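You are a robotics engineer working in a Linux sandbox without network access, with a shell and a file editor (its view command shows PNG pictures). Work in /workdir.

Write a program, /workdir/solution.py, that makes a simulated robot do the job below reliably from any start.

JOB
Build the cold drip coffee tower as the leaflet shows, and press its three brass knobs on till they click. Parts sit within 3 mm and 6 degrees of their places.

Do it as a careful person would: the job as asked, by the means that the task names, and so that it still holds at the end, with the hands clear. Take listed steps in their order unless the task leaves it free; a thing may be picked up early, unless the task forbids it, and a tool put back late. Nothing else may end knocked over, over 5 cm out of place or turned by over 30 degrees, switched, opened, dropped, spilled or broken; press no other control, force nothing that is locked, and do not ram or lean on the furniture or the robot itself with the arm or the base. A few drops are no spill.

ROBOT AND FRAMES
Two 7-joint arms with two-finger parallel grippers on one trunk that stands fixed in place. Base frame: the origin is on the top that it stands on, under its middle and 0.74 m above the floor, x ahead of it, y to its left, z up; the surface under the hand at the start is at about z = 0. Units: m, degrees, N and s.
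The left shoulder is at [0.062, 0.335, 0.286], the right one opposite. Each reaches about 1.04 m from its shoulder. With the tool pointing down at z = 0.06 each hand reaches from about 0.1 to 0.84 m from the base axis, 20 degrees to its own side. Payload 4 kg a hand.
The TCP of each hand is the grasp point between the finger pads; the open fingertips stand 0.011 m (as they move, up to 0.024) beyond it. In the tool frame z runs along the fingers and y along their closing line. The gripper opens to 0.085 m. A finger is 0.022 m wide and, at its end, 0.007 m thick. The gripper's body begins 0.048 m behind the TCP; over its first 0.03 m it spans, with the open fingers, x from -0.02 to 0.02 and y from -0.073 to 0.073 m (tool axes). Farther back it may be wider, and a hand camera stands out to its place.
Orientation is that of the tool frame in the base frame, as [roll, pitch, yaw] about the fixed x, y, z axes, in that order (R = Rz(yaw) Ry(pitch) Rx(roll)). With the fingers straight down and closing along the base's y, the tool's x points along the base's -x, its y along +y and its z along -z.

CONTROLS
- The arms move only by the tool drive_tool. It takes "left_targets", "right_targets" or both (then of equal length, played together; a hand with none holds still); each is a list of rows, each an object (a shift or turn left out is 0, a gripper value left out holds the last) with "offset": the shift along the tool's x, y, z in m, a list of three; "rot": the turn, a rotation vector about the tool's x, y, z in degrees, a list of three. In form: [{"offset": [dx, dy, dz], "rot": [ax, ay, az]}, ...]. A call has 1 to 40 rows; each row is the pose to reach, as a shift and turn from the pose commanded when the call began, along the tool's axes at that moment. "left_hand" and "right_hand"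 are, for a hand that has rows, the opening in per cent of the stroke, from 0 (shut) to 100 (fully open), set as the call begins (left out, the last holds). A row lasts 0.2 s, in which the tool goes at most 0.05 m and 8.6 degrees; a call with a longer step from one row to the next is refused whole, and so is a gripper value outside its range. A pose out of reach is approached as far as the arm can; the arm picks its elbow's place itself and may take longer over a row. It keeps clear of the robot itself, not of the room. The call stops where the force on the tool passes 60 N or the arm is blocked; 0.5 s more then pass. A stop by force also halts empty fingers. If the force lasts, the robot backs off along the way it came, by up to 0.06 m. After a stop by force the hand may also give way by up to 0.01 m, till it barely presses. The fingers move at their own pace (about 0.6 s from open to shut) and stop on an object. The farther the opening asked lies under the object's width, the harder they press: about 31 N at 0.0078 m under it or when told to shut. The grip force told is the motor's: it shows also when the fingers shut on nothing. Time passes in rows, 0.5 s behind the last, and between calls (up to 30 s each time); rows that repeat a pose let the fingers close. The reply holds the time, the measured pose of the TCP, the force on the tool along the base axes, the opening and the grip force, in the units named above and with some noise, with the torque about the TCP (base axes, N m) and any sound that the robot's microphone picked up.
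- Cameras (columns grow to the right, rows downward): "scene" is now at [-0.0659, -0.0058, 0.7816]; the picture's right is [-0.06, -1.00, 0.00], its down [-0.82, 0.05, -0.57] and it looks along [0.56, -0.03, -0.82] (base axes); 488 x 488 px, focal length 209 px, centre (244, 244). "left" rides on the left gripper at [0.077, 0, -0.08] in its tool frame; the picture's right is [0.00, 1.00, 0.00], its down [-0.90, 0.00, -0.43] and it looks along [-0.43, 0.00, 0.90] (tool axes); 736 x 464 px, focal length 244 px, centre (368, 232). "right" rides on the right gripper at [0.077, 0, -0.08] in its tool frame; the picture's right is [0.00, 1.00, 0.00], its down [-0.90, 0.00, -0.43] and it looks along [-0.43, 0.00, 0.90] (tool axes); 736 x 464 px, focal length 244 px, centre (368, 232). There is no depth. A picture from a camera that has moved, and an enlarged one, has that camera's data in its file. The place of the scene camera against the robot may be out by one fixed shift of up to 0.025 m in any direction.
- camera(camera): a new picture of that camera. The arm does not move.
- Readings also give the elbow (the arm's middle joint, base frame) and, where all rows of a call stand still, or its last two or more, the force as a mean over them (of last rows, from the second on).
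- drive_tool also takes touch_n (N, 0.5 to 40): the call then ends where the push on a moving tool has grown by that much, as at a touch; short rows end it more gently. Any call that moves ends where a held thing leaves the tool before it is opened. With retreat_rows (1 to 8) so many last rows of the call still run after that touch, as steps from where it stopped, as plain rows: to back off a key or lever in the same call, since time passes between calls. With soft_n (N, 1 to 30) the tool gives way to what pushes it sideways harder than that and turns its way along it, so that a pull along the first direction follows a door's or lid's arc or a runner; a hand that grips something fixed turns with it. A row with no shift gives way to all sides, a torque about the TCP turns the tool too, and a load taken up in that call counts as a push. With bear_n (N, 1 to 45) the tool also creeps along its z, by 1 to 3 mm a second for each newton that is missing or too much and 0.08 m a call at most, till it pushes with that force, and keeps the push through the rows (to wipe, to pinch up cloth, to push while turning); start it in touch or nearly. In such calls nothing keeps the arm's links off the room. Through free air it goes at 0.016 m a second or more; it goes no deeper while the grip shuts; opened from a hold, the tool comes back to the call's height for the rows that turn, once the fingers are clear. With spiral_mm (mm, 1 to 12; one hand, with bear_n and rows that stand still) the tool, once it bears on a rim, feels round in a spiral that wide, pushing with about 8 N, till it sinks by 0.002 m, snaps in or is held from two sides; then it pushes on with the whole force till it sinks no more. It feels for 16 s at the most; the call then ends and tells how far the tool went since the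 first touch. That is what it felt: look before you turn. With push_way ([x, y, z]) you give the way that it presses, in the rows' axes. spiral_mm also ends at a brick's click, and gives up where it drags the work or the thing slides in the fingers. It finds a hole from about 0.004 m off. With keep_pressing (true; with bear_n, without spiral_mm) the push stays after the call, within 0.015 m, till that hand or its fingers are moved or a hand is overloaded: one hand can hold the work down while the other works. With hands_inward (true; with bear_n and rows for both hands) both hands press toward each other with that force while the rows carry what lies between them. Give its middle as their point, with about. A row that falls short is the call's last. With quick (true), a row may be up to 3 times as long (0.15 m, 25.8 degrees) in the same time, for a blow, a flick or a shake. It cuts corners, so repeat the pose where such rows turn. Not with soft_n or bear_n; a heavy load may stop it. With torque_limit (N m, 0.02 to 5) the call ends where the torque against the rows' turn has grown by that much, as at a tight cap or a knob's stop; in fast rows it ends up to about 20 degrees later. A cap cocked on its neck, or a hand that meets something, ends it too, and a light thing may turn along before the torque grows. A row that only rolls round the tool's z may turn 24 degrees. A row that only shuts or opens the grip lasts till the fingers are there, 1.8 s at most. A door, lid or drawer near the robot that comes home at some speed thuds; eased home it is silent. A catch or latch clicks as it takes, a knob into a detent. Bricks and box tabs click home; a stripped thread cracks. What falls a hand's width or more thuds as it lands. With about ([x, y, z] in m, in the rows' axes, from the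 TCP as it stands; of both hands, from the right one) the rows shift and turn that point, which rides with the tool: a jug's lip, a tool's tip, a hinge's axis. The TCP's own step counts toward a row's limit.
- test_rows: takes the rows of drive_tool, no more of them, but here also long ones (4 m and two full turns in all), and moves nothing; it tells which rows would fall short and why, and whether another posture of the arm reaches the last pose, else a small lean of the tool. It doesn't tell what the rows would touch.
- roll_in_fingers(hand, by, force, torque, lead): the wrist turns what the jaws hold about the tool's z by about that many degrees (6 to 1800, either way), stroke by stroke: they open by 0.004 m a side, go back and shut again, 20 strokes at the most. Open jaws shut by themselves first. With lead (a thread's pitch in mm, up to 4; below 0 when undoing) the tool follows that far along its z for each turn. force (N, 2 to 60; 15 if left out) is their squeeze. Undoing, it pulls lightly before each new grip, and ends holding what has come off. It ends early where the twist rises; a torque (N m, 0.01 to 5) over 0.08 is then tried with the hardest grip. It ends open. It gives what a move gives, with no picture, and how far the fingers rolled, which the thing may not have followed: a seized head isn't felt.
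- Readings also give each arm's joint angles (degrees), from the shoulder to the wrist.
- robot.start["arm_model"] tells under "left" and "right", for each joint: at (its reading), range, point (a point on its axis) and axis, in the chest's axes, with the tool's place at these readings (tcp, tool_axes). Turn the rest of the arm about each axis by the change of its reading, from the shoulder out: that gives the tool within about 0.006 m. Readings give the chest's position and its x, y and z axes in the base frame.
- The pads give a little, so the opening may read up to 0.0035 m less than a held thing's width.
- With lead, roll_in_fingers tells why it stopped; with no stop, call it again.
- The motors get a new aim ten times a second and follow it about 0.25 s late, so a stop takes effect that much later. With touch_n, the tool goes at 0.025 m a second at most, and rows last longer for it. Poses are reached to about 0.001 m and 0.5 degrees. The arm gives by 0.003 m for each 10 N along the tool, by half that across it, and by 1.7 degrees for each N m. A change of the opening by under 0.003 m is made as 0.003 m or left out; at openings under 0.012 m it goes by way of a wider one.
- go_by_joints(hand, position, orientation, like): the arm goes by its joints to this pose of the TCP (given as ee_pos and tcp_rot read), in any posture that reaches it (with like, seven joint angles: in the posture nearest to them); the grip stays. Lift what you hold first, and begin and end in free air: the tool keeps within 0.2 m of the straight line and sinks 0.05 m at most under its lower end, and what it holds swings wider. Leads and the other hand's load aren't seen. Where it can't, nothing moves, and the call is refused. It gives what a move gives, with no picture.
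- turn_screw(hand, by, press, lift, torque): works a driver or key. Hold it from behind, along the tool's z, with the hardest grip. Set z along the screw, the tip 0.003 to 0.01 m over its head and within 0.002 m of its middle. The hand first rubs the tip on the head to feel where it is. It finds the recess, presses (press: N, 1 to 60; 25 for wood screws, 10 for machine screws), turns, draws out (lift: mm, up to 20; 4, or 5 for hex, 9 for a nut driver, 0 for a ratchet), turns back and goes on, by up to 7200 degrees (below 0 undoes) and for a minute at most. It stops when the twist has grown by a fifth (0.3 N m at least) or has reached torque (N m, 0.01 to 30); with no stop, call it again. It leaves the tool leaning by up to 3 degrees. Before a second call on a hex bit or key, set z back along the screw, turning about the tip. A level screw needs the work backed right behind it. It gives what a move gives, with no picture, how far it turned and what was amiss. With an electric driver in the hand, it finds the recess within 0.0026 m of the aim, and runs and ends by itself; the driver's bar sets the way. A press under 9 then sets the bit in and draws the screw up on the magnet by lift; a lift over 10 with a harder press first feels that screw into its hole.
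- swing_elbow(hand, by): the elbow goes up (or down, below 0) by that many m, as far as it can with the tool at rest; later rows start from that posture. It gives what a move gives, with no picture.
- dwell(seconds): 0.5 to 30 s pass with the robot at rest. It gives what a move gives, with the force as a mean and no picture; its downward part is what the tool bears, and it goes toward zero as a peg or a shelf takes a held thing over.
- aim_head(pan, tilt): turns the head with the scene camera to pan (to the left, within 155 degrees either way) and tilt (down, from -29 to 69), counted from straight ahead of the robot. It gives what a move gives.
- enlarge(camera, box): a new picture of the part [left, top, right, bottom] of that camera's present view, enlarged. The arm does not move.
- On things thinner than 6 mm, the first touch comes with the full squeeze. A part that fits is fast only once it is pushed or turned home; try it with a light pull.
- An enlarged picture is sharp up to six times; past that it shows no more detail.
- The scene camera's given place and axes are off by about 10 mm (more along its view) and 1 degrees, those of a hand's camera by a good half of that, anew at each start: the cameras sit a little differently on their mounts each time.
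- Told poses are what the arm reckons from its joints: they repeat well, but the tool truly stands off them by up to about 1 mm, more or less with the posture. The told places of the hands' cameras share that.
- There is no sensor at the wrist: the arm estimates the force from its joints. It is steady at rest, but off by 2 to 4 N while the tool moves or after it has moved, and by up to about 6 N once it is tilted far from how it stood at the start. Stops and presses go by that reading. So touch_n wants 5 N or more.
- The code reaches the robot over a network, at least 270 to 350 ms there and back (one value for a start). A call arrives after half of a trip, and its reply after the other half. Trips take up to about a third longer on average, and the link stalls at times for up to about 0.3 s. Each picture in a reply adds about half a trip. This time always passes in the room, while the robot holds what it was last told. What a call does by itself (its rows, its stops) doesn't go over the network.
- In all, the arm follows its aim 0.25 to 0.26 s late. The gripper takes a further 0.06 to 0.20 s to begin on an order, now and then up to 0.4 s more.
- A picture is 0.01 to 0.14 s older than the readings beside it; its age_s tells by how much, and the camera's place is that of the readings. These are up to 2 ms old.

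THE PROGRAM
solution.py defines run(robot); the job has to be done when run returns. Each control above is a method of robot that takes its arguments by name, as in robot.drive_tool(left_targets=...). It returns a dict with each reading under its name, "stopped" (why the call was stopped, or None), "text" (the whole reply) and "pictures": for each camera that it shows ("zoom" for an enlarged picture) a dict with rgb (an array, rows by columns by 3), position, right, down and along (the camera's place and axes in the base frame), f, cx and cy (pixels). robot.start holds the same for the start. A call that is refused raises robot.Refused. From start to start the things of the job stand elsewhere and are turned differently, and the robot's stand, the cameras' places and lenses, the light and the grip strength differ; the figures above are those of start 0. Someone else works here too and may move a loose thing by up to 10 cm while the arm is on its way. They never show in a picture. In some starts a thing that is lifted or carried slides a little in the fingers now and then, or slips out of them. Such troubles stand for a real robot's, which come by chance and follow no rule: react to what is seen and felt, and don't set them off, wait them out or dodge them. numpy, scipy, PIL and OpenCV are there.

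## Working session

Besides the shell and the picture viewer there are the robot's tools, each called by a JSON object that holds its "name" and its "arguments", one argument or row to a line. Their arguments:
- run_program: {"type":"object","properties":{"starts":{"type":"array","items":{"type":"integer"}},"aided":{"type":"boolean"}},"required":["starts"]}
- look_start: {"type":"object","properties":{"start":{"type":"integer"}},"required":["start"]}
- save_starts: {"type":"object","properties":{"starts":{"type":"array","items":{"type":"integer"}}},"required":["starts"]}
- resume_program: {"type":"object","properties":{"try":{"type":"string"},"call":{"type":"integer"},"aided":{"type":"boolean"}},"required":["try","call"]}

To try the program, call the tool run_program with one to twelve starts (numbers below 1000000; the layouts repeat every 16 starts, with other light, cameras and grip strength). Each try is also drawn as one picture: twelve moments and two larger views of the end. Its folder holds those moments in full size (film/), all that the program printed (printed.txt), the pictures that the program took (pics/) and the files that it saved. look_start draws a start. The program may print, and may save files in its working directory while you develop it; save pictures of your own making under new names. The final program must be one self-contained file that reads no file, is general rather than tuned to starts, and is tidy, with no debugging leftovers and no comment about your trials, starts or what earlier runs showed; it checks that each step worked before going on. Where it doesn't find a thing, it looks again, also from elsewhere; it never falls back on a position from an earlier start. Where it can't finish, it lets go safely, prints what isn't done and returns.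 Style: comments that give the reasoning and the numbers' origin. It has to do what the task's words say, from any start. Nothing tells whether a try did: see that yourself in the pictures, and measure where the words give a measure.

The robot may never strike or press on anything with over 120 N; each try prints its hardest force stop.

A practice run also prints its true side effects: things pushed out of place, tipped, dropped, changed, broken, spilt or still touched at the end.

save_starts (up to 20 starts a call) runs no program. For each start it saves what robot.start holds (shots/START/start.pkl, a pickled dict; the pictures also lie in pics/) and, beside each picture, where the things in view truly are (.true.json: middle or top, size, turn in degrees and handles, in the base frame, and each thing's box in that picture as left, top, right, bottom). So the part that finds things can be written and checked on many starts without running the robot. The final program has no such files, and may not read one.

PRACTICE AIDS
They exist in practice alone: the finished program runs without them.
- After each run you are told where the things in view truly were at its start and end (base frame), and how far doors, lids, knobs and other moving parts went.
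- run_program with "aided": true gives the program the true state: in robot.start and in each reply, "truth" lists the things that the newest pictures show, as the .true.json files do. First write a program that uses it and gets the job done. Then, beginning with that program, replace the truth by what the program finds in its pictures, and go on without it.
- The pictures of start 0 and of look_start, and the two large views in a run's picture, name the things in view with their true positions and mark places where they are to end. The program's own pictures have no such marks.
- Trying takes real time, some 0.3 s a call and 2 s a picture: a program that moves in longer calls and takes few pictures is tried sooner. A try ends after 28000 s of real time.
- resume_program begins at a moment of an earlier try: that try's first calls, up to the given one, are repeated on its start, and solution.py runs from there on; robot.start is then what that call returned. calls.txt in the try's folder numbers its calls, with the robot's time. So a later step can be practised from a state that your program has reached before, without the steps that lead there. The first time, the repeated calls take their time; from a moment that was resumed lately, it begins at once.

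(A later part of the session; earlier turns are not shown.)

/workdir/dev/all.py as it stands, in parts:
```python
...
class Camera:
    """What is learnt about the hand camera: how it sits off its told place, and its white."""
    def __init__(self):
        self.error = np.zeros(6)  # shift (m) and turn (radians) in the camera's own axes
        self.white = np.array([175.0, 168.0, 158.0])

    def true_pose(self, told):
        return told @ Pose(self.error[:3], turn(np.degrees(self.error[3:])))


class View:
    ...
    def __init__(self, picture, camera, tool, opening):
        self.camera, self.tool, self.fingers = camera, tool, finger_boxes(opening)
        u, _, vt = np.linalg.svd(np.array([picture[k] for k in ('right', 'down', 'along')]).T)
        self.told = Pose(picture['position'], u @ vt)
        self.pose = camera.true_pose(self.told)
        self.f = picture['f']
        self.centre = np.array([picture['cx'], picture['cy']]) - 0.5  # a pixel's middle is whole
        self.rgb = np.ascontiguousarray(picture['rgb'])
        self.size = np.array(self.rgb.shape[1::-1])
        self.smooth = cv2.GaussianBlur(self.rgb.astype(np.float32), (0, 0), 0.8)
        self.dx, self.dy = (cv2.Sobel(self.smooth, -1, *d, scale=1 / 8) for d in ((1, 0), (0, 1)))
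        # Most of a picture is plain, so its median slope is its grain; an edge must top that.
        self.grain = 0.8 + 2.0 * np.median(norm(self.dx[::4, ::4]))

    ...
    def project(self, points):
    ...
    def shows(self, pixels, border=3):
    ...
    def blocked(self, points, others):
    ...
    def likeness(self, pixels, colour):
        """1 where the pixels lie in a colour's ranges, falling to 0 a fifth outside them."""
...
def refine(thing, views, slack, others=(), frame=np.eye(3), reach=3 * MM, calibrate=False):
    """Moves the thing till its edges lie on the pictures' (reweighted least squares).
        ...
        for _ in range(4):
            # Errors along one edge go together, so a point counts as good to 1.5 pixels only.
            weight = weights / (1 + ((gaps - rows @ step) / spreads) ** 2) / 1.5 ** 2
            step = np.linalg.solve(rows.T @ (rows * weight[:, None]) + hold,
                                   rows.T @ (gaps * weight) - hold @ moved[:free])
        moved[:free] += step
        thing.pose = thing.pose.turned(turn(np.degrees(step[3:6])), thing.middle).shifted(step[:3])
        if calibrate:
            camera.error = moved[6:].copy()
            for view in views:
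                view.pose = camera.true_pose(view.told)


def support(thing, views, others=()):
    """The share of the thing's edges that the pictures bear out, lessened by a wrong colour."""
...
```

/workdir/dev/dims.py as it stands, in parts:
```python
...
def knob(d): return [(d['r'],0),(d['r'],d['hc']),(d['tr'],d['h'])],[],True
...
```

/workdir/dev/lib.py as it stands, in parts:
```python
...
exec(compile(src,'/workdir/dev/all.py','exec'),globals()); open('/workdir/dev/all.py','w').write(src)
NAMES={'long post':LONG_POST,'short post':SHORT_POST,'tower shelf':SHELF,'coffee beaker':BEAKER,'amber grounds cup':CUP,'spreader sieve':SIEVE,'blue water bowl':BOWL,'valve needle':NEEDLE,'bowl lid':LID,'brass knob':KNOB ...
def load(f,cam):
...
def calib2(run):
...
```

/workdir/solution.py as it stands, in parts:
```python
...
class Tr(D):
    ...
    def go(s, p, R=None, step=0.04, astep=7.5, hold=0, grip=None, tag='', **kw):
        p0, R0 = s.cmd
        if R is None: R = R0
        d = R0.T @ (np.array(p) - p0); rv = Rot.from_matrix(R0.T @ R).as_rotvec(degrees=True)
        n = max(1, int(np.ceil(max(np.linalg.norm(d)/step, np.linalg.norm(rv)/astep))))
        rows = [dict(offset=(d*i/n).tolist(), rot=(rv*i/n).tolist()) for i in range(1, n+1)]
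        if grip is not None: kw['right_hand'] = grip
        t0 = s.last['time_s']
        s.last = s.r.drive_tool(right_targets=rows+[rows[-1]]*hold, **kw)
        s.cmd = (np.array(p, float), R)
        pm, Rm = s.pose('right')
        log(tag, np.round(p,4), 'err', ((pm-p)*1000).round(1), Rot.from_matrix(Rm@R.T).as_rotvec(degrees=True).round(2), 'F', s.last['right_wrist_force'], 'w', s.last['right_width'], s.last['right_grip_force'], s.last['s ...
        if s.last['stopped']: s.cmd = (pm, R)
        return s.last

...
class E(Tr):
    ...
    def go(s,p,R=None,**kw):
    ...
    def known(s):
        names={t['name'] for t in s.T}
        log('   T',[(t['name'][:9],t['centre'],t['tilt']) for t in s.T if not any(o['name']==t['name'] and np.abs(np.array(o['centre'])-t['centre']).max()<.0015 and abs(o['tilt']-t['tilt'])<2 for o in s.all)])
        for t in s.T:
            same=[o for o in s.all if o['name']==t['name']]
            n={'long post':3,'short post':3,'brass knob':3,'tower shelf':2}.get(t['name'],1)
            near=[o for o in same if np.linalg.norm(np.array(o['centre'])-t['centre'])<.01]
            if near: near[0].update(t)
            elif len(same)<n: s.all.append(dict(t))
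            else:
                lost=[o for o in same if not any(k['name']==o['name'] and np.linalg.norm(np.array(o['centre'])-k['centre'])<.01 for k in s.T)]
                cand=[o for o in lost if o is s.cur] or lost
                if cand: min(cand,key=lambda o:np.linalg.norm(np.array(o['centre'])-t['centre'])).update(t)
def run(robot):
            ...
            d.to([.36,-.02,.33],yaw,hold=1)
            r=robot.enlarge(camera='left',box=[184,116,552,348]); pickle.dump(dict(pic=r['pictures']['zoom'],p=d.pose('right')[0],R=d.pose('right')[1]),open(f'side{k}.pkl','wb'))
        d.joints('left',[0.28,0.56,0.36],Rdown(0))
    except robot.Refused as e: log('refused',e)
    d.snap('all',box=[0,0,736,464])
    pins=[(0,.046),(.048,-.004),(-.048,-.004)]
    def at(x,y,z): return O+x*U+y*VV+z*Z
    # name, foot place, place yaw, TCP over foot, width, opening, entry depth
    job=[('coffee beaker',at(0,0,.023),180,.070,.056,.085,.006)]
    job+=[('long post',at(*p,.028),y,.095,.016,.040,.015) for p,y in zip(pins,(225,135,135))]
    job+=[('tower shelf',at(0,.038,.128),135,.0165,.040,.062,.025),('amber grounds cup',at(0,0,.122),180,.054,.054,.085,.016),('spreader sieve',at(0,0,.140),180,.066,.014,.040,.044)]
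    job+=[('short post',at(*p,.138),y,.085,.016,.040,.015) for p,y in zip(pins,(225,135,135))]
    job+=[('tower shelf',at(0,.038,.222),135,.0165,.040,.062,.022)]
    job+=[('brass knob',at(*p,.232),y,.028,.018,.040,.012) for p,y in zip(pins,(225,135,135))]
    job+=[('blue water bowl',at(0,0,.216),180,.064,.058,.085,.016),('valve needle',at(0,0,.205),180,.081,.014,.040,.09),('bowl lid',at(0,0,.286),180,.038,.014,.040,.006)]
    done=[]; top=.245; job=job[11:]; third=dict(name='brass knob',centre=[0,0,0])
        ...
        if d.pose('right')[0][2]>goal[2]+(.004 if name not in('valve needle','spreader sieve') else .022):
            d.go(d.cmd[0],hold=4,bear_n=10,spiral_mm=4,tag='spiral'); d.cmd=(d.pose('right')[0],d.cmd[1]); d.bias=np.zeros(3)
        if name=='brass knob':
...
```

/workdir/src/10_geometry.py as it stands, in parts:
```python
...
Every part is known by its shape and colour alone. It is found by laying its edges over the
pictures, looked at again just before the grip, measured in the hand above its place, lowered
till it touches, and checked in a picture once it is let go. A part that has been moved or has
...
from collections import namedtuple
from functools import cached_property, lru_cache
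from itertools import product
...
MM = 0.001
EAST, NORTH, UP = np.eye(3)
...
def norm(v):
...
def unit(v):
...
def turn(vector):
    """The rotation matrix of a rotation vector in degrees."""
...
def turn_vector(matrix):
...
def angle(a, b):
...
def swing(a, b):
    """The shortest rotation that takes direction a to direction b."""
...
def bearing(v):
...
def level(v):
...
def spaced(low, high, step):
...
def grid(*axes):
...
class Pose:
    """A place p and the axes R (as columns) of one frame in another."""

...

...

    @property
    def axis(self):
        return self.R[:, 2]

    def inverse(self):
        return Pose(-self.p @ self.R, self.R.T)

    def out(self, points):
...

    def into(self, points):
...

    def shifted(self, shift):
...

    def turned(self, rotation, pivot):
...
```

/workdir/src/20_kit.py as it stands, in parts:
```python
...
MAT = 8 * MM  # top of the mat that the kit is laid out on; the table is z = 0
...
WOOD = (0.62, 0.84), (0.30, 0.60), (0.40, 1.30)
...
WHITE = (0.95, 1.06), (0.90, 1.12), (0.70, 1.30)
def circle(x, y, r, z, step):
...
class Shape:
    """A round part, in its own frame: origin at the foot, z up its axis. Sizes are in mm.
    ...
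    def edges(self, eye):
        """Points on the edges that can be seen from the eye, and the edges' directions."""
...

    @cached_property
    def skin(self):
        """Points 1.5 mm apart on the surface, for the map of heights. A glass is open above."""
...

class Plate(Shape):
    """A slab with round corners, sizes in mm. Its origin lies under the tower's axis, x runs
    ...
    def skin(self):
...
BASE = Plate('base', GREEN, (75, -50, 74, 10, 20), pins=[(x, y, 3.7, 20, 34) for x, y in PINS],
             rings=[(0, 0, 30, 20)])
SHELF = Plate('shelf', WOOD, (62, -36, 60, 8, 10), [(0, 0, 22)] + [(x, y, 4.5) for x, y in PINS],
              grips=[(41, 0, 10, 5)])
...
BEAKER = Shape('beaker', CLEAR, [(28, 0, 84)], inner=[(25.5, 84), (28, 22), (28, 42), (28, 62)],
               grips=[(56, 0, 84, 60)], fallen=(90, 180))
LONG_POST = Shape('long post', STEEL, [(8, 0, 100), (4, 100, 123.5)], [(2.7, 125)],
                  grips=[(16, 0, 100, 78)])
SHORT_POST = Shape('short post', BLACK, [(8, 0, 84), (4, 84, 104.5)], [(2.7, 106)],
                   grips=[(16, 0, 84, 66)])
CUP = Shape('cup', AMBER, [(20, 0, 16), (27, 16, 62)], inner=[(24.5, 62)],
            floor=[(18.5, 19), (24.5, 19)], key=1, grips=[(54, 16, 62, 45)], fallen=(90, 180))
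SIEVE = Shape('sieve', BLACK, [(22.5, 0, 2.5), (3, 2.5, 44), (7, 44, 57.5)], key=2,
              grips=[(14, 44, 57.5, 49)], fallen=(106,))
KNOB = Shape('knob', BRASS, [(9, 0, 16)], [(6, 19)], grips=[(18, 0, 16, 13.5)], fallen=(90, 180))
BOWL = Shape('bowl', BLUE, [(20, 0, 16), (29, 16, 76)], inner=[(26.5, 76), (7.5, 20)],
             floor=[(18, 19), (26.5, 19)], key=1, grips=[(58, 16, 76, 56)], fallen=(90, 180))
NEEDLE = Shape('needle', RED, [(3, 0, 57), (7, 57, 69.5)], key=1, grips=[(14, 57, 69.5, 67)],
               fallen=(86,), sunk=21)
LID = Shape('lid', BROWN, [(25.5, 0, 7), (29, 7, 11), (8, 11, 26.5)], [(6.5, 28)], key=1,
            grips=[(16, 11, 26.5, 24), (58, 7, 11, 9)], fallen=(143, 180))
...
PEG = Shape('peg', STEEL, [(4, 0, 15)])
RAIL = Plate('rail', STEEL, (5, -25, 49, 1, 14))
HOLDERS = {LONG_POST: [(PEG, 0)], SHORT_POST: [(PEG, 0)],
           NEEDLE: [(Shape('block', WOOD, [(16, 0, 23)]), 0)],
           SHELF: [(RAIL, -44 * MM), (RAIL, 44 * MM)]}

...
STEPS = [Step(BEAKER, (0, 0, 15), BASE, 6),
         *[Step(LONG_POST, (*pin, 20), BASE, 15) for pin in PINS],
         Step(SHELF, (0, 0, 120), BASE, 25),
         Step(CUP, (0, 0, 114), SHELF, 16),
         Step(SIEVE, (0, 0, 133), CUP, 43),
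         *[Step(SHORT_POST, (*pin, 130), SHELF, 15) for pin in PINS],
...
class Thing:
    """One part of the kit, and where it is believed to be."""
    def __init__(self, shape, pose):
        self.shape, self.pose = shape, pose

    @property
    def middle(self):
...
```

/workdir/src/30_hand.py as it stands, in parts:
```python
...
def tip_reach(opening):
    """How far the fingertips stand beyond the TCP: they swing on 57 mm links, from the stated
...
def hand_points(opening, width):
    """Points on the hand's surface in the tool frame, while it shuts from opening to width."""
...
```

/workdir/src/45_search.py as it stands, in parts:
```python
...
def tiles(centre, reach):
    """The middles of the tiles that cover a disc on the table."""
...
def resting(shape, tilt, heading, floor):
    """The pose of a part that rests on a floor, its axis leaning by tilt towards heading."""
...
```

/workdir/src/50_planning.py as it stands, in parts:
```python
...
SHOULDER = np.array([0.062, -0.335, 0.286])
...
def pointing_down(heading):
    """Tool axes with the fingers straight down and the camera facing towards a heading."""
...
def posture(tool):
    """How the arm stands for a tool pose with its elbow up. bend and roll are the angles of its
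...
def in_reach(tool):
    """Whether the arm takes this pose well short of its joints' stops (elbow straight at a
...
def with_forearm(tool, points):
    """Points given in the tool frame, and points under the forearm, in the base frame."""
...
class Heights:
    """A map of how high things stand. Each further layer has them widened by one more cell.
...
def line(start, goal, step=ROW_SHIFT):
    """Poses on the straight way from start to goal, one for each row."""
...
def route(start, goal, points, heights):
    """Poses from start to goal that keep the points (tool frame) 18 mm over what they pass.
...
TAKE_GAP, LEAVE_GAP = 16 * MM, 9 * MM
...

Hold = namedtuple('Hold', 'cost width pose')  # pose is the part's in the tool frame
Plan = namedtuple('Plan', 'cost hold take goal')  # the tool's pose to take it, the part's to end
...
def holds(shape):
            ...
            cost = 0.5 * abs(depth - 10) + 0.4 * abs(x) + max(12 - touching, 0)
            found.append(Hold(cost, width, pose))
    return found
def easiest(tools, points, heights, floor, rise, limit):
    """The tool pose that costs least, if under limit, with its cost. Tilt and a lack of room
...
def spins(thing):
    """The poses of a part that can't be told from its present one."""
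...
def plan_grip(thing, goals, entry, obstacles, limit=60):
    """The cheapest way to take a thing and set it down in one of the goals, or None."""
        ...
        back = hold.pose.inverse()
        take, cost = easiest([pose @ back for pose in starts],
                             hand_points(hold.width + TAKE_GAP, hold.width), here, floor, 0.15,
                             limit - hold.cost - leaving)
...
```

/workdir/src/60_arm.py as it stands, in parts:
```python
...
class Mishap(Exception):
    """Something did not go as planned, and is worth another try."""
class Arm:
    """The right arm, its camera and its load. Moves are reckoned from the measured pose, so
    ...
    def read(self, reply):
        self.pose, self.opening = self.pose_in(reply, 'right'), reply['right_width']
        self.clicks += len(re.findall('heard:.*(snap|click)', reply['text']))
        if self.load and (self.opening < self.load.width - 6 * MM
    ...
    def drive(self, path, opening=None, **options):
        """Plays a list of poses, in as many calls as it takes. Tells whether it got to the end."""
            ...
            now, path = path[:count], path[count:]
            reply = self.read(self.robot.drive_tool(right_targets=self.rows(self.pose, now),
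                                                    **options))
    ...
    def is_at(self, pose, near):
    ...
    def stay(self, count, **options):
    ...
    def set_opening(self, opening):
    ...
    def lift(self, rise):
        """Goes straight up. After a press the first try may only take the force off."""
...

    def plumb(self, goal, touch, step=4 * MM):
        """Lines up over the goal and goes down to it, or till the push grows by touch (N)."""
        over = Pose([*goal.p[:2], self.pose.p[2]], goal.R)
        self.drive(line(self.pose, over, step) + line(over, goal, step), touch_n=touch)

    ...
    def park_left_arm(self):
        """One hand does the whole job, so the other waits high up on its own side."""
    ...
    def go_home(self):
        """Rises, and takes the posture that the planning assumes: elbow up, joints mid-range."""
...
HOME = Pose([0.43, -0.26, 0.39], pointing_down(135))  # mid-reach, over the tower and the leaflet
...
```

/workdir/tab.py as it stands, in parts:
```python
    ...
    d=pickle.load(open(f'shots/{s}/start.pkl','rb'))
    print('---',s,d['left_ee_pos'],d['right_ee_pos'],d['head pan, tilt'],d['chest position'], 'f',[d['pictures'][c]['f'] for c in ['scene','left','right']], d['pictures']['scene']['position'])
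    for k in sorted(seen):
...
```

```bash
cd /workdir; cat > src/70_table.py <<'E'


# ----------------------------------------------------------------------------------- the table

# Bold colours are sought first; what they take up is then ruled out for grey steel and glass.
SEARCH_ORDER = SHELF, BOWL, CUP, LID, NEEDLE, SHORT_POST, KNOB, SIEVE, LONG_POST, BEAKER
# Places to survey from, in the base plate's frame: two rows along the mat, high enough to pass
# over the 0.265 m leaflet. The box is the part of the picture that looks down past the fingers.
STATIONS = [(x, y, 0.332) for x, y in
            ((0, -0.04), (-0.22, -0.04), (-0.26, 0.12), (0, 0.12), (0.26, 0.12), (0.22, -0.04))]
DOWN_BOX = 145, 0, 591, 281
ON_MAT = [0.01, 0.01, 0.1 * MM, 0.1, 0.1, 2]  # slack of the base, which can only slide and spin
NUDGED = [3 * MM, 3 * MM, 1 * MM, 2, 2, 2]  # slack of a part that was seen before


class Table:
    """What stands where, the looking that keeps it known, and the hand's way between things."""

    def __init__(self, arm):
        self.arm = arm
        self.tower = []  # the base, then the parts in their order
        self.loose, self.holders = [], []
        self.clutter = np.zeros((0, 3))  # points of the leaflet and whatever else is no part
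        self.bare = np.zeros((0, 3))  # places on the mat

    @property
    def things(self):
        return self.tower + self.loose

    def missing(self, shape):
        return (sum(step.shape is shape for step in STEPS)
                - sum(thing.shape is shape for thing in self.things))

    def others(self, thing):
        return [other for other in self.things if other is not thing]

    def obstacles(self, but=None):
        # Print gives points some 20 mm apart and none on the margin, so each stands for a patch.
        patch = grid(*[spaced(-14 * MM, 14 * MM, 2 * MM)] * 2, [0])
        return np.vstack([(self.clutter[:, None] + patch).reshape(-1, 3)]
                         + [thing.skin for thing in self.others(but) + self.holders])

    def moving_points(self):
        arm = self.arm
        points = hand_points(round(arm.opening, 2), 0)
        if arm.load:
            points = np.vstack([points, arm.load.pose.out(arm.load.shape.skin[::3])])
        return points

    def travel(self, goal, opening=None):
        heights = Heights(self.obstacles())
        for _ in range(3):
            if self.arm.drive(route(self.arm.pose, goal, self.moving_points(), heights), opening):
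                return
        raise Mishap('the arm did not get where it should')

    def hover(self, point, heading):
        """Points the hand down from as near to a point as its reach and the room allow."""
        heights = Heights(self.obstacles())
        for share in np.linspace(0, 1, 21):
            place = point + share * level(HOME.p - point)
            outward = bearing(place - SHOULDER)
            tool = Pose(place, pointing_down(outward + np.clip((heading - outward) % 360, 45, 315)))
            rise = heights.rise(with_forearm(tool, self.moving_points())) + 0.02
            tool = tool.shifted(UP * max(rise, 0))
            if in_reach(tool):
                break
        self.travel(tool)

    def look_round(self, point, height):
        """Three pictures of a place; turning the hand swings its camera round it."""
        outward, views = bearing(point - SHOULDER), []
        turns = [90, 180, 270]
        for heading in turns if posture(self.arm.pose).roll > 0 else turns[::-1]:
            self.hover(level(point) + UP * height, outward + heading)
            views.append(self.arm.look(box=DOWN_BOX))
        return views

    def survey(self, shift=0.0, pairs=None):
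        """Pictures of the whole mat. pairs, if given, takes wide pairs that show its surround."""
        arm, base, views = self.arm, self.tower[0].pose, []
        for station in STATIONS:
            self.hover(base.out(station + NORTH * shift), bearing(base.R[:, 1]))
            views.append(arm.look(box=DOWN_BOX))
            if pairs is not None and station[1] > 0:
                first = arm.look()
                aside = arm.pose.R[:, 1] * np.sign(arm.pose.into(HOME.p)[1]) * 0.022
                arm.drive([arm.pose.shifted(aside)])
                pairs.append((first, arm.look()))
        return views

    def find_base(self):
        for shift, heading in product((0, 0.2), (135, 225, 60, 300)):
            self.hover(HOME.p + NORTH * shift, heading)
            view = self.arm.look()
            self.arm.camera.balance([view])
            for merit, base in search(BASE, [view], tiles(HOME.p, 0.55), []):
                if merit > SURE:
                    return base
        raise Mishap('the base is nowhere to be seen')

    def explore(self):
        """Finds the base, calibrates the camera on it, and finds all else."""
        base, pairs = self.find_base(), []
        self.tower = [base]
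        views = self.survey(pairs=pairs)
        self.arm.camera.balance(views)
        self.clutter = np.vstack([raised_points(*pair) for pair in pairs])
        base.pose = resting(BASE, 0, bearing(base.pose.R[:, 0]), MAT).shifted(level(base.pose.p))
        refine(base, views, ON_MAT, reach=8 * MM, calibrate=True)
        # Seen from several sides, the camera's own offset comes apart from the base's place.
        # At 0.18 m the fingers still pass over the tallest part.
        close = self.look_round(base.middle, 0.18)
        for reach in 8 * MM, 4 * MM, 2 * MM:
            refine(base, views + close, ON_MAT, reach=reach, calibrate=True)
        if support(base, close) < SURE:
            raise Mishap('the camera could not be calibrated on the base')
        self.clutter = np.vstack([raised_points(*pair) for pair in pairs])
        self.note_bare_mat(views)
        self.follow_up(self.take_stock(views, self.kit_tiles(0.22), fallen=False))
        self.holders = [Thing(shape, Pose([*thing.pose.out(EAST * x)[:2], MAT], thing.pose.R))
                        for thing in self.loose for shape, x in HOLDERS.get(thing.shape, ())]

    def kit_tiles(self, aside):
        base = self.tower[0].pose
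        spots = tiles(base.p, 0.6)
        return spots[(np.abs(base.into(spots))[:, :2] < [aside + 0.25, aside]).all(1)]

    def note_bare_mat(self, views):
        spots = self.tower[0].pose.out(grid(spaced(-0.36, 0.36, 0.015), spaced(-0.2, 0.2, 0.015), [0]))
        ring = spots[:, None] + circle(0, 0, 0.03, 0, 1)[0]
        votes = 0
        for view in views:
            pixels = view.project(ring)
            votes += (view.likeness(pixels, WHITE) * view.shows(pixels)).mean(1) > 0.85
        self.bare = spots[votes >= 2]

    def take_stock(self, views, spots, fallen=True):
        """Checks the loose parts that the pictures show and seeks the missing ones about the
        spots. Returns the places of finds that were too faint to be believed."""
        for thing in list(self.loose):
            shown = sum(view.shows(view.project(thing.middle), 30)
                        and not view.blocked(thing.middle[None], self.others(thing))[0]
                        for view in views)
            if shown > 1 and fit(thing, views, NUDGED, self.others(thing)) < SURE:
                self.loose.remove(thing)
        faint = []
        for shape in filter(self.missing, SEARCH_ORDER):
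            for merit, thing in search(shape, views, spots, self.things, self.missing(shape), fallen):
                if merit > SURE:
                    self.loose.append(thing)
                else:
                    faint.append(thing.middle)
        # The picture pairs also gave points on the parts, which mustn't stay when those are gone.
        parts = cKDTree(np.vstack([thing.skin[::9, :2] for thing in self.things]))
        self.clutter = self.clutter[(parts.query(self.clutter[:, :2])[0] > 0.03)
                                    | (self.clutter[:, 2] > 0.16)]
        return faint

    def follow_up(self, places):
        for place in places:
            if any(map(self.missing, SEARCH_ORDER)):
                self.take_stock(self.look_round(place, 0.26), tiles(place, 0.1))

    def seek_missing(self):
        """Surveys anew, each time from other places, till no part is missing."""
        for shift in 0.04, -0.06:
            if any(map(self.missing, SEARCH_ORDER)):
                self.follow_up(self.take_stock(self.survey(shift), self.kit_tiles(0.28)))

    def free_spots(self, thing):
        """Two places on the bare mat, with room round them and not far from a thing."""
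        room = cKDTree(self.obstacles(thing)[::5, :2]).query(self.bare[:, :2])[0]
        merit = np.minimum(room, 0.1) - 0.1 * norm(self.bare - thing.middle)
        merit[room < 0.045] = -np.inf
        spots = []
        while len(spots) < 2 and np.isfinite(merit).any():
            spots.append(level(self.bare[np.argmax(merit)]))
            merit[norm(self.bare - spots[-1]) < 0.15] = -np.inf
        return spots
E
cat > src/80_job.py <<'E'


# ------------------------------------------------------------------------------------- the job

TOUCH = 8  # N; clear of the force reading's 4 N of error in motion
TRIES = 8  # for each step, counting those that only stand a fallen part up again


class Builder:
    def __init__(self, robot):
        self.arm = Arm(robot)
        self.table = Table(self.arm)
        self.troubles = Mishap, robot.Refused

    def build(self):
        self.arm.park_left_arm()
        self.arm.go_home()
        self.table.explore()
        self.table.seek_missing()
        for step in STEPS:
            self.insist(step)
            if step.shape is KNOB:
                self.press(self.table.tower[-1])

    def insist(self, step):
        trouble = None
        for _ in range(TRIES):
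            try:
                if trouble is not None and self.recover(step, trouble):
                    return
                trouble = None
                if self.attempt(step):
                    return
            except self.troubles as mishap:
                print(f'{step.shape.name}: {mishap}')
                trouble = self.arm.pose.p
        raise Mishap(f'the {step.shape.name} could not be fitted')

    def recover(self, step, place):
        """Frees the hand and looks at how things stand now. True if the part is home after all."""
        arm, table = self.arm, self.table
        if arm.load:
            self.put_aside()
        views = table.look_round(place, 0.26)
        if table.missing(step.shape) and self.is_home(step, views):
            return True
        table.follow_up(table.take_stock(views, tiles(place, 0.17)))
        table.seek_missing()
        return False

    def attempt(self, step):
        """Takes a part and fits it (True), or only stands it up better (False)."""
        thing, plan, entry, final = self.choose(step)
        self.take(thing, plan)
        self.clicks = self.arm.clicks
        placed = self.set_down(plan.goal, entry, self.bearer(step) if final else None)
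        view = self.arm.look(placed.skin)
        if final:
            if not self.is_home(step, [view]):
                raise Mishap('it is not seen in its place')
        elif fit(placed, [view], NUDGED, self.table.things) > SURE:
            self.table.loose.append(placed)
        else:
            raise Mishap('it did not stay as it was set down')
        return final

    # Where parts go.

    def bearer(self, step):
        return [thing for thing in self.table.tower if thing.shape is step.on][-1]

    def home(self, step):
        """The part's pose in the tower: lined up with its bearer, at the leaflet's height."""
        x, y, z = np.array(step.place) * MM
        under = self.bearer(step).pose
        R = turn(UP * bearing(under.R[:, 0]))
        return Pose(level(under.p) + R @ [x, y, MAT + z], R)

    def is_home(self, step, views):
        """Looks for the part in its place, and enters it as fitted or, if crooked, as loose."""
        table, home = self.table, self.home(step)
        thing = Thing(step.shape, home)
        starts = [home.shifted(UP * share * step.entry * MM) for share in (0, 0.5, 1)]
        if fit(thing, views, [2 * MM] * 3 + [3, 3, 1], table.things, starts=starts) < SURE:
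            return False
        if norm(thing.middle - home.out(step.shape.middle)) < 3 * MM and thing.tilt < 5:
            table.tower.append(Thing(step.shape, home))
            return True
        if len(views) > 1:
            table.loose.append(thing)
        return False

    def rests(self, thing):
        """Ways to put a part aside, as (cost, poses, entry). One that is upside down may need
        two turns, as the hand near the table can't tilt it by more than some 110 degrees."""
        shape, table = thing.shape, self.table
        if shape is NEEDLE:
            for holder in table.holders:
                if holder.shape is BLOCK:
                    yield 0, spins(Thing(shape, holder.pose.shifted(UP * 2 * MM))), shape.sunk
        stances = {NEEDLE: [(10, 86)], LID: [(0, 0), (4, 25)]}.get(shape, [(0, 0)])
        if thing.tilt > 125 and shape is not LID:
            stances = stances + [(10, 90)]
        for spot, (cost, tilt) in product(table.free_spots(thing), stances):
            yield cost, [resting(shape, sign * tilt, heading, MAT).shifted(spot)
                         for sign in ((1, -1) if tilt else (1,))
                         for heading in range(0, 360, 10)], 0

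    def choose(self, step):
        """The part that is easiest to fit and the plan for it. One that lies is stood up first,
        unless it goes into the tower more easily as it is."""
        table, options = self.table, []
        for thing in table.loose:
            if thing.shape is step.shape:
                obstacles, entry = table.obstacles(thing), step.entry * MM
                plan = plan_grip(thing, spins(Thing(step.shape, self.home(step))), entry, obstacles)
                if plan:
                    options.append((plan.cost, thing, plan, entry, True))
                if thing.tilt > 30 or not plan:
                    for cost, goals, entry in self.rests(thing):
                        limit = min([60] + [option[0] for option in options]) - cost
                        plan = plan_grip(thing, goals, entry, obstacles, limit)
                        if plan:
                            options.append((plan.cost + cost, thing, plan, entry, False))
        if not options:
            raise Mishap('none is to be seen where the hand can take it')
        return min(options, key=lambda option: option[0])[1:]

    # Handling.

    def take(self, thing, plan):
        arm, table, hold = self.arm, self.table, plan.hold
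        opening = hold.width + TAKE_GAP
        # The last look is from close by, with the fingertips 30 mm over the part. Fingers that
        # must open further do so only on the way down, where the plan has found room for it.
        rise = thing.skin[:, 2].max() + 0.03 - plan.take.out(UP * tip_reach(0))[2]
        table.travel(plan.take.shifted(UP * rise), opening if opening < arm.opening else None)
        before = thing.pose
        if fit(thing, [arm.look(thing.skin)], NUDGED, table.others(thing)) < SURE:
            raise Mishap('it is no longer where it was')
        if thing.tilt < 3:
            thing.pose = thing.pose.turned(swing(thing.pose.axis, before.axis), thing.middle)
        tool = thing.pose @ before.inverse() @ plan.take
        arm.plumb(tool, TOUCH, opening=opening)
        # The edge of the mat may stop a finger a little early, which does no harm.
        reached = arm.is_at(tool, 5 * MM)
        if reached:
            arm.set_opening(0)
        if not reached or abs(arm.opening - hold.width) > 3.5 * MM:
            thing.failed.append(tool.R)
            arm.set_opening(opening)
            arm.lift(rise)
            raise Mishap('the fingers did not get hold of it')
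        table.loose.remove(thing)
        arm.load = hold._replace(pose=hold.pose.shifted((tool.p - arm.pose.p)[2] * arm.pose.R[2]))

    def measure(self, bearer):
        """One picture tells how the part now sits in the fingers and where its bearer is, so
        that the errors of camera and arm drop out. Returns how far the tower was out."""
        arm, table = self.arm, self.table
        held = Thing(arm.load.shape, arm.pose @ arm.load.pose)
        view = arm.look(np.vstack([thing.skin for thing in (held, bearer) if thing]))
        # The pads fix the part across their faces; it can slide down, and swing between them.
        across, pinch = arm.pose.R[:, 1], arm.pose.out(UP * (tip_reach(arm.opening) - 0.01))
        side = unit(np.cross(across, UP))
        frame = np.c_[side, across, np.cross(side, across)]
        for swings in (0,), (-12, 12, -25, 25, -40, 40):
            starts = [(arm.pose @ arm.load.pose).turned(turn(across * by), pinch)
                      .shifted(-UP * slide * MM) for by in swings for slide in (0, 5, 10, 16)]
            if fit(held, [view], [1.5 * MM, 0.4 * MM, 4 * MM, 0.7, 2.5, 1], table.things, frame,
                   starts) > SURE:
                break
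        arm.load = arm.load._replace(pose=arm.pose.inverse() @ held.pose)
        if not bearer:
            return Pose([0, 0, 0])
        seen, others = Thing(bearer.shape, bearer.pose), table.others(bearer) + [held]
        merit = fit(seen, [view], [3 * MM, 3 * MM, 0.4 * MM, 0.3, 0.3, 1], others)
        if merit < SURE and len(view.edges(bearer, others)[0]) > 80:
            raise Mishap('the tower is not where it was')
        spin = turn(UP * turn_vector(seen.pose.R @ bearer.pose.R.T)[2])
        shift = Pose(level(seen.pose.p) - spin @ level(bearer.pose.p), spin)
        for thing in table.tower:
            thing.pose = shift @ thing.pose
        return shift

    def set_down(self, goal, entry, bearer=None):
        """Brings the load to a pose, lets go, and rises. Returns the thing as it should stand."""
        arm, table = self.arm, self.table
        for _ in range(4):
            over = (goal @ arm.load.pose.inverse()).shifted(UP * (entry + 0.02))
            if arm.is_at(over, 0.02):
                arm.drive(line(arm.pose, over))
            else:
                table.travel(over)
            goal = self.measure(bearer) @ goal
            tool = goal @ arm.load.pose.inverse()
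            # After a large correction, the part is measured again from where it then hangs.
            if norm(level(tool.p - arm.pose.p)) < 0.012 and angle(tool.axis, arm.pose.axis) < 8:
                if self.lower(tool, entry):
                    break
                arm.lift(over.p[2] - arm.pose.p[2])
        else:
            raise Mishap('it would not go into its place')
        placed = Thing(arm.load.shape, goal)
        self.let_go(placed.skin[:, 2].max())
        return placed

    def lower(self, tool, entry):
        """Lowers the load till it touches, and tells whether that was as deep as it should be."""
        arm = self.arm
        # A knob rests 1.5 mm high till it is pressed; on the mat, any touch will do.
        near = 10 * MM if not entry else 3.7 * MM if arm.load.shape is KNOB else 2.2 * MM
        arm.plumb(tool.shifted(UP * (entry + 4 * MM)), TOUCH)
        arm.plumb(tool.shifted(-UP * (6 if entry else 14) * MM), TOUCH)
        if arm.pose.p[2] - tool.p[2] > near and entry:
            arm.stay(4, bear_n=10, spiral_mm=4, push_way=(-arm.pose.R[2]).tolist())
        return arm.pose.p[2] - tool.p[2] < near

    def let_go(self, top):
        """Opens just enough, and rises till the fingertips are 30 mm over a height."""
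        arm = self.arm
        width, arm.load = arm.load.width, None
        arm.set_opening(width + LEAVE_GAP)
        arm.lift(max(top + 0.03 - arm.pose.out(UP * tip_reach(width))[2], 0.02))

    def put_aside(self):
        arm, table = self.arm, self.table
        held, heights = Thing(arm.load.shape, arm.pose @ arm.load.pose), Heights(table.obstacles())
        for _, goals, entry in self.rests(held):
            tool, _ = easiest([goal @ arm.load.pose.inverse() for goal in goals],
                              hand_points(arm.load.width + LEAVE_GAP, arm.load.width), heights,
                              MAT, entry + 0.06, 60)
            if tool:
                table.loose.append(self.set_down(tool @ arm.load.pose, entry))
                return

    def press(self, knob):
        """Presses a knob with the shut fingertips till it clicks, which takes 12 to 20 N."""
        arm = self.arm
        tool = Pose(knob.pose.out(UP * (KNOB.height + tip_reach(0))),
                    swing(arm.pose.axis, -UP) @ arm.pose.R)
        for force in 25, 38:
            if arm.clicks == self.clicks:
                arm.drive(line(arm.pose, tool.shifted(UP * 0.012), 0.015), opening=0)
                arm.plumb(tool.shifted(-UP * 0.02), force, step=1.5 * MM)
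                arm.lift(0.025)
        if arm.clicks == self.clicks:
            print('Not sure: a knob was pressed with 38 N, but no click was heard.')

    def withdraw(self):
        """Sets down whatever is still held, and takes the hand clear of the tower."""
        arm = self.arm
        for action in self.put_aside, self.put_anywhere:
            if arm.load:
                with suppress(*self.troubles):
                    action()
        with suppress(*self.troubles):
            self.table.travel(HOME)

    def put_anywhere(self):
        """The last resort: over the barest place, down till the load touches, and open."""
        arm = self.arm
        held = Thing(arm.load.shape, arm.pose @ arm.load.pose)
        for spot in self.table.free_spots(held)[:1]:
            self.table.travel(Pose(arm.pose.p + level(spot - held.middle), arm.pose.R))
        arm.plumb(Pose(level(arm.pose.p), arm.pose.R), TOUCH)
        self.let_go(arm.pose.p[2] + 0.06)


def run(robot):
    builder = Builder(robot)
    try:
        builder.build()
        print('The tower is built.')
    except builder.troubles as mishap:
        left = STEPS[max(len(builder.table.tower) - 1, 0):]
        print(f'Stopped: {mishap}. Not fitted:', ', '.join(step.shape.name for step in left))
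    builder.withdraw()
E
python - <<'E'
def sub(p,a,b,n=1):
    s=open(p).read(); assert s.count(a)>=1,(p,a); open(p,'w').write(s.replace(a,b))
sub('src/10_geometry.py',"from functools","from contextlib import suppress\nfrom functools")
sub('src/20_kit.py',"""           NEEDLE: [(Shape('block', WOOD, [(16, 0, 23)]), 0)],
           SHELF: [(RAIL, -44 * MM), (RAIL, 44 * MM)]}""","""           NEEDLE: [(BLOCK, 0)], SHELF: [(RAIL, -44 * MM), (RAIL, 44 * MM)]}""")
sub('src/20_kit.py',"RAIL = Plate(","BLOCK = Shape('block', WOOD, [(16, 0, 23)])\nRAIL = Plate(")
sub('src/20_kit.py',"""        self.shape, self.pose = shape, pose
""","""        self.shape, self.pose = shape, pose
        self.failed = []  # the tool axes of grips that did not work
""")
sub('src/50_planning.py',"Hold = namedtuple('Hold', 'cost width pose')","Hold = namedtuple('Hold', 'cost shape width pose')")
sub('src/50_planning.py',"Hold(cost, width, pose)","Hold(cost, shape, width, pose)")
sub('src/50_planning.py',"""        take, cost = easiest([pose @ back for pose in starts],
                             hand_points""","""        tools = [tool for tool in (pose @ back for pose in starts)
                 if all(norm(turn_vector(tool.R @ R.T)) > 15 for R in thing.failed)]
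        take, cost = easiest(tools, hand_points""")
sub('src/60_arm.py',"def plumb(self, goal, touch, step=4 * MM):","def plumb(self, goal, touch, step=4 * MM, opening=None):")
sub('src/60_arm.py',"line(over, goal, step), touch_n=touch)","line(over, goal, step), opening, touch_n=touch)")
sub('src/40_vision.py',"""        if best > SURE + 0.2:
            break
""","")
sub('src/40_vision.py',"""        self.pose = camera.true_pose(self.told)
        self.f""","""        self.f""")
sub('src/40_vision.py',"""    @cached_property
    def field""","""    @property
    def pose(self):
        return self.told @ self.camera.offset

    @cached_property
    def field""")
sub('src/40_vision.py',"""    def true_pose(self, told):
        return told @ Pose(self.error[:3], turn(np.degrees(self.error[3:])))
""","""    def set_error(self, error):
        \"\"\"error is a shift (m) and a turn (radians) in the camera's own axes.\"\"\"
        self.error, self.offset = error, Pose(error[:3], turn(np.degrees(error[3:])))
""")
sub('src/40_vision.py',"""        self.error = np.zeros(6)  # shift (m) and turn (radians) in the camera's own axes
""","""        self.set_error(np.zeros(6))
""")
sub('src/40_vision.py',"""            camera.error = moved[6:].copy()
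            for view in views:
                view.pose = camera.true_pose(view.told)
""","""            camera.set_error(moved[6:].copy())
""")
E
cat > dev/debug.py <<'E'


# ---- development only
import pickle, time, traceback, os
np.set_printoptions(precision=1, suppress=True, linewidth=250)
_D = dict(n=0, t=0.0, truth={}, arm=None)
def log(*a):
    with open('log.txt', 'a') as f: print(f"[{_D['t']:6.1f}]", *a, file=f)
_NAMES = {'long post':'long post','short post':'short post','tower shelf':'shelf','coffee beaker':'beaker','amber grounds cup':'cup','spreader sieve':'sieve','blue water bowl':'bowl','valve needle':'needle','bowl lid':'lid','brass knob':'knob','tower base':'base'}
def _err(thing):
    c = [(norm(thing.middle - k['centre']), k) for k in _D.get('last_truth') or [] if _NAMES.get(k['name']) == thing.shape.name]
    if not c: return ''
    e, k = min(c, key=lambda x: x[0])
    return f"err {(thing.middle - k['centre']) * 1e3} true tilt {k['tilt']}"
def _say(thing): return f"{thing.shape.name} {thing.middle * 1e3} tilt {thing.tilt:.1f} {_err(thing)}"
class _Robot:
    def __init__(s, robot): s.r = robot; s.start = robot.start; s.Refused = robot.Refused; s.calls = 0
    def __getattr__(s, name):
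        def call(**kw):
            s.calls += 1
            try: r = getattr(s.r, name)(**kw)
            except s.r.Refused as e:
                log('REFUSED', name, e); raise
            _D['t'] = r['time_s']
            if name == 'enlarge': _D['last_truth'] = r.get('truth'); _D['pic'] = r['pictures']['zoom']
            else:
                opts = {k: v for k, v in kw.items() if not k.endswith('targets')}
                heard = re.findall('heard:.*', r['text'])
                log(f'  #{s.calls}', name[:5], len(kw.get('right_targets', [])), {k: np.round(v, 1).tolist() for k, v in opts.items() if k != 'hand'}, '->', np.array(r['right_ee_pos']) * 1e3, 'F', r['right_wrist_force'], 'w', round(r['right_width'] * 1e3, 1), 'q', np.round(r['right_joint angles']).astype(int), 'ez', round(r['right_elbow'][2], 2), (r['stopped'] or '')[:95].replace('(right hand)', ''), *heard)
                if 'spiral_mm' in kw: log(r['text'][-300:])
            return r
        return call
_look = Arm.look
def look(self, *a, **k):
    v = _look(self, *a, **k); _D['n'] += 1; v.n = _D['n']
    os.makedirs('v', exist_ok=True)
    pic = dict(_D['pic']); pic['rgb'] = cv2.imencode('.png', pic['rgb'])[1]
    pickle.dump(dict(pic=pic, p=v.tool.p, R=v.tool.R, w=self.opening, truth=_D['last_truth'], error=self.camera.error, white=self.camera.white), open(f"v/{v.n:03d}.pkl", 'wb'))
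    return v
Arm.look = look
_fit = fit
def fit(thing, views, slack, others, frame=np.eye(3), starts=None):
    before = thing.middle; p0 = thing.pose
    m = _fit(thing, views, slack, others, frame, starts); _D['k'] = _D.get('k', 0) + 1
    pack = lambda t: (t.shape.name, t.pose.p, t.pose.R)
    pickle.dump(dict(thing=pack(thing), before=(p0.p, p0.R), views=[v.n for v in views], slack=slack, others=[pack(t) for t in others], frame=frame, starts=[(s.p, s.R) for s in starts or []], error=views[0].camera.error, white=views[0].camera.white, merit=m), open(f"v/fit{_D['k']:03d}.pkl", 'wb'))
    log(f"FIT{_D['k']}", [v.n for v in views], f'{m:.2f}', 'moved', (thing.middle - before) * 1e3, _say(thing))
    return m
_search = search
def search(shape, views, *a, **k):
    t0 = time.process_time(); F = _search(shape, views, *a, **k)
    log('SEARCH', shape.name, [v.n for v in views], f'{time.process_time() - t0:.1f}s', *[f'\n          {m:.2f} {_say(t)}' for m, t in F]); return F
_choose = Builder.choose
def choose(self, step):
    t0 = time.process_time(); log('=====', step.shape.name, len(self.table.tower))
    pack = lambda t: (t.shape.name, t.pose.p, t.pose.R); T = self.table
    pickle.dump(dict(tower=[pack(t) for t in T.tower], loose=[pack(t) for t in T.loose], holders=[pack(t) for t in T.holders], clutter=T.clutter, bare=T.bare, error=self.arm.camera.error, white=self.arm.camera.white), open(f"v/state{self.arm.robot.calls:03d}.pkl", 'wb'))
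    thing, plan, entry, final = r = _choose(self, step); leave = plan.goal @ plan.hold.pose.inverse()
    log('PLAN', _say(thing), f'cost {plan.cost:.2f} hold {plan.hold.cost:.1f} final {final} take tilt {angle(plan.take.axis, -UP):.0f} head {bearing(-plan.take.R[:, 0]):.0f} leave tilt {angle(leave.axis, -UP):.0f} head {bearing(-leave.R[:, 0]):.0f} {time.process_time() - t0:.1f}s')
    return r
Builder.choose = choose
_lower = Builder.lower
def lower(self, tool, entry):
    ok = _lower(self, tool, entry); log('LOWER', ok, (self.arm.pose.p - tool.p) * 1e3); return ok
Builder.lower = lower
_explore = Table.explore
def explore(self):
    _explore(self); c = self.arm.camera
    log('CAL', c.error[:3] * 1e3, np.degrees(c.error[3:]) * 10, c.white, self.tower[0].pose.p * 1e3, bearing(self.tower[0].pose.R[:, 0]), 'clutter', len(self.clutter), 'bare', len(self.bare))
Table.explore = explore
def print(*a, _p=print, **k):
    if 'file' not in k: log('PRINT', *a)
    _p(*a, **k)
_run = run
def run(robot):
    try: _run(_Robot(robot))
    except Exception:
        log(traceback.format_exc()); raise
    log('END cpu', time.process_time())
E
cat > build.sh <<'E'
#!/bin/bash
# build.sh            -> final solution.py ; build.sh dbg [extra files] -> with logging
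cd /workdir; cat src/[0-9]*.py > solution.py
if [ "$1" = dbg ]; then shift; cat dev/debug.py "$@" >> solution.py; fi
python -c "import ast;ast.parse(open('solution.py').read())"; wc -l solution.py; awk 'length>100{print FILENAME": "FNR}' src/*.py
E
chmod +x build.sh; ./build.sh dbg; python -m pyflakes solution.py 2>&1 | head
```

```text
1611 solution.py
src/50_planning.py: 185
src/70_table.py: 130
src/70_table.py: 149
python3.13: No module named pyflakes
```

```bash
cd /workdir/dev; wc -l ../src/*; export OMP_NUM_THREADS=1; cat > mk_states.py <<'E'
from lib import *
out={}
for run in sorted(glob.glob('/workdir/runs/008_*'))[int(sys.argv[1])::2]:
    cam=Camera(); V=[load(f,cam) for f in sorted(glob.glob(run+'/cal[012].pkl'))]; S=[load(f,cam) for f in sorted(glob.glob(run+'/survey*.pkl'))]
    cam.balance(S[:1]); F=search(BASE,S[:1],tiles(HOME.p,.55),[]); base=F[0][1]
    cam.balance(S); base.pose=resting(BASE,0,bearing(base.pose.R[:,0]),MAT).shifted(level(base.pose.p))
    refine(base,S,ON_MAT,reach=8*MM,calibrate=True); e1=cam.error.copy()
    for reach in 8*MM,4*MM,2*MM: refine(base,S+V,ON_MAT,reach=reach,calibrate=True)
    c2,b2,_,_=calib2(run)
    T=Table(None); T.tower=[base]; T.note_bare_mat(S); faint=T.take_stock(S,T.kit_tiles(.22),False)
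    print(run[-8:],round(F[0][0],2),round(support(base,V),2),(cam.error-c2.error)[:3]*1e3,(base.pose.p-b2.pose.p)*1e3,cam.white/c2.white,len(T.loose),len(faint),len(T.bare),flush=True)
    pickle.dump(dict(base=(base.pose.p,base.pose.R),loose=[(t.shape.name,t.pose.p,t.pose.R) for t in T.loose],bare=T.bare),open(f'/workdir/dev/state_{run.split("start")[1]}.pkl','wb'))
E
cat >> lib.py <<'E'
SH={s.name:s for s in [*NAMES.values(),PEG,BLOCK,RAIL]}
def unpack(t): return Thing(SH[t[0]],Pose(t[1],t[2]))
E
(python mk_states.py 0 > /tmp/a.txt 2>&1 & python mk_states.py 1 > /tmp/b.txt 2>&1; wait); cat /tmp/a.txt /tmp/b.txt
```

```text
  109 ../src/10_geometry.py
  254 ../src/20_kit.py
   55 ../src/30_hand.py
  242 ../src/40_vision.py
  112 ../src/45_search.py
  194 ../src/50_planning.py
  108 ../src/60_arm.py
  180 ../src/70_table.py
  278 ../src/80_job.py
 1532 total
8_start1 0.85 0.91 [ 0.01 -0.01 -0.01] [-0.01 -0.   -0.01] [0.95 0.94 0.94] 17 0 405
_start11 0.87 0.88 [ 0.   -0.01 -0.01] [-0.01 -0.01 -0.01] [0.98 0.98 0.98] 17 0 456
_start16 0.9 0.91 [ 0.01 -0.01 -0.01] [-0.01 -0.01 -0.02] [0.98 0.98 0.98] 17 0 425
8_start3 0.88 0.86 [ 0.    0.01 -0.01] [-0. -0.  0.] [0.93 0.93 0.93] 17 0 420
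8_start4 0.87 0.88 [-0.01 -0.01 -0.01] [-0.01 -0.01 -0.01] [0.99 0.99 0.99] 17 0 422
8_start7 0.86 0.86 [ 0.   -0.01 -0.01] [-0.   -0.   -0.01] [0.89 0.88 0.88] 17 0 442
_start10 0.88 0.89 [-0.   -0.01 -0.01] [-0.   -0.01 -0.  ] [0.94 0.94 0.94] 17 0 451
_start15 0.85 0.88 [-0.   -0.01 -0.01] [-0.   -0.01 -0.01] [0.89 0.88 0.89] 17 0 437
_start22 0.88 0.88 [ 0.   -0.   -0.01] [-0.01 -0.   -0.01] [0.94 0.93 0.93] 17 0 461
_start30 0.93 0.91 [ 0.   -0.02 -0.01] [-0.01 -0.01 -0.01] [0.97 0.97 0.96] 17 0 426
8_start5 0.85 0.89 [ 0.    0.   -0.01] [-0. -0. -0.] [0.99 0.98 0.98] 17 0 434
8_start8 0.87 0.88 [-0.   -0.01 -0.02] [-0.01 -0.01 -0.01] [0.97 0.97 0.97] 17 0 376
```

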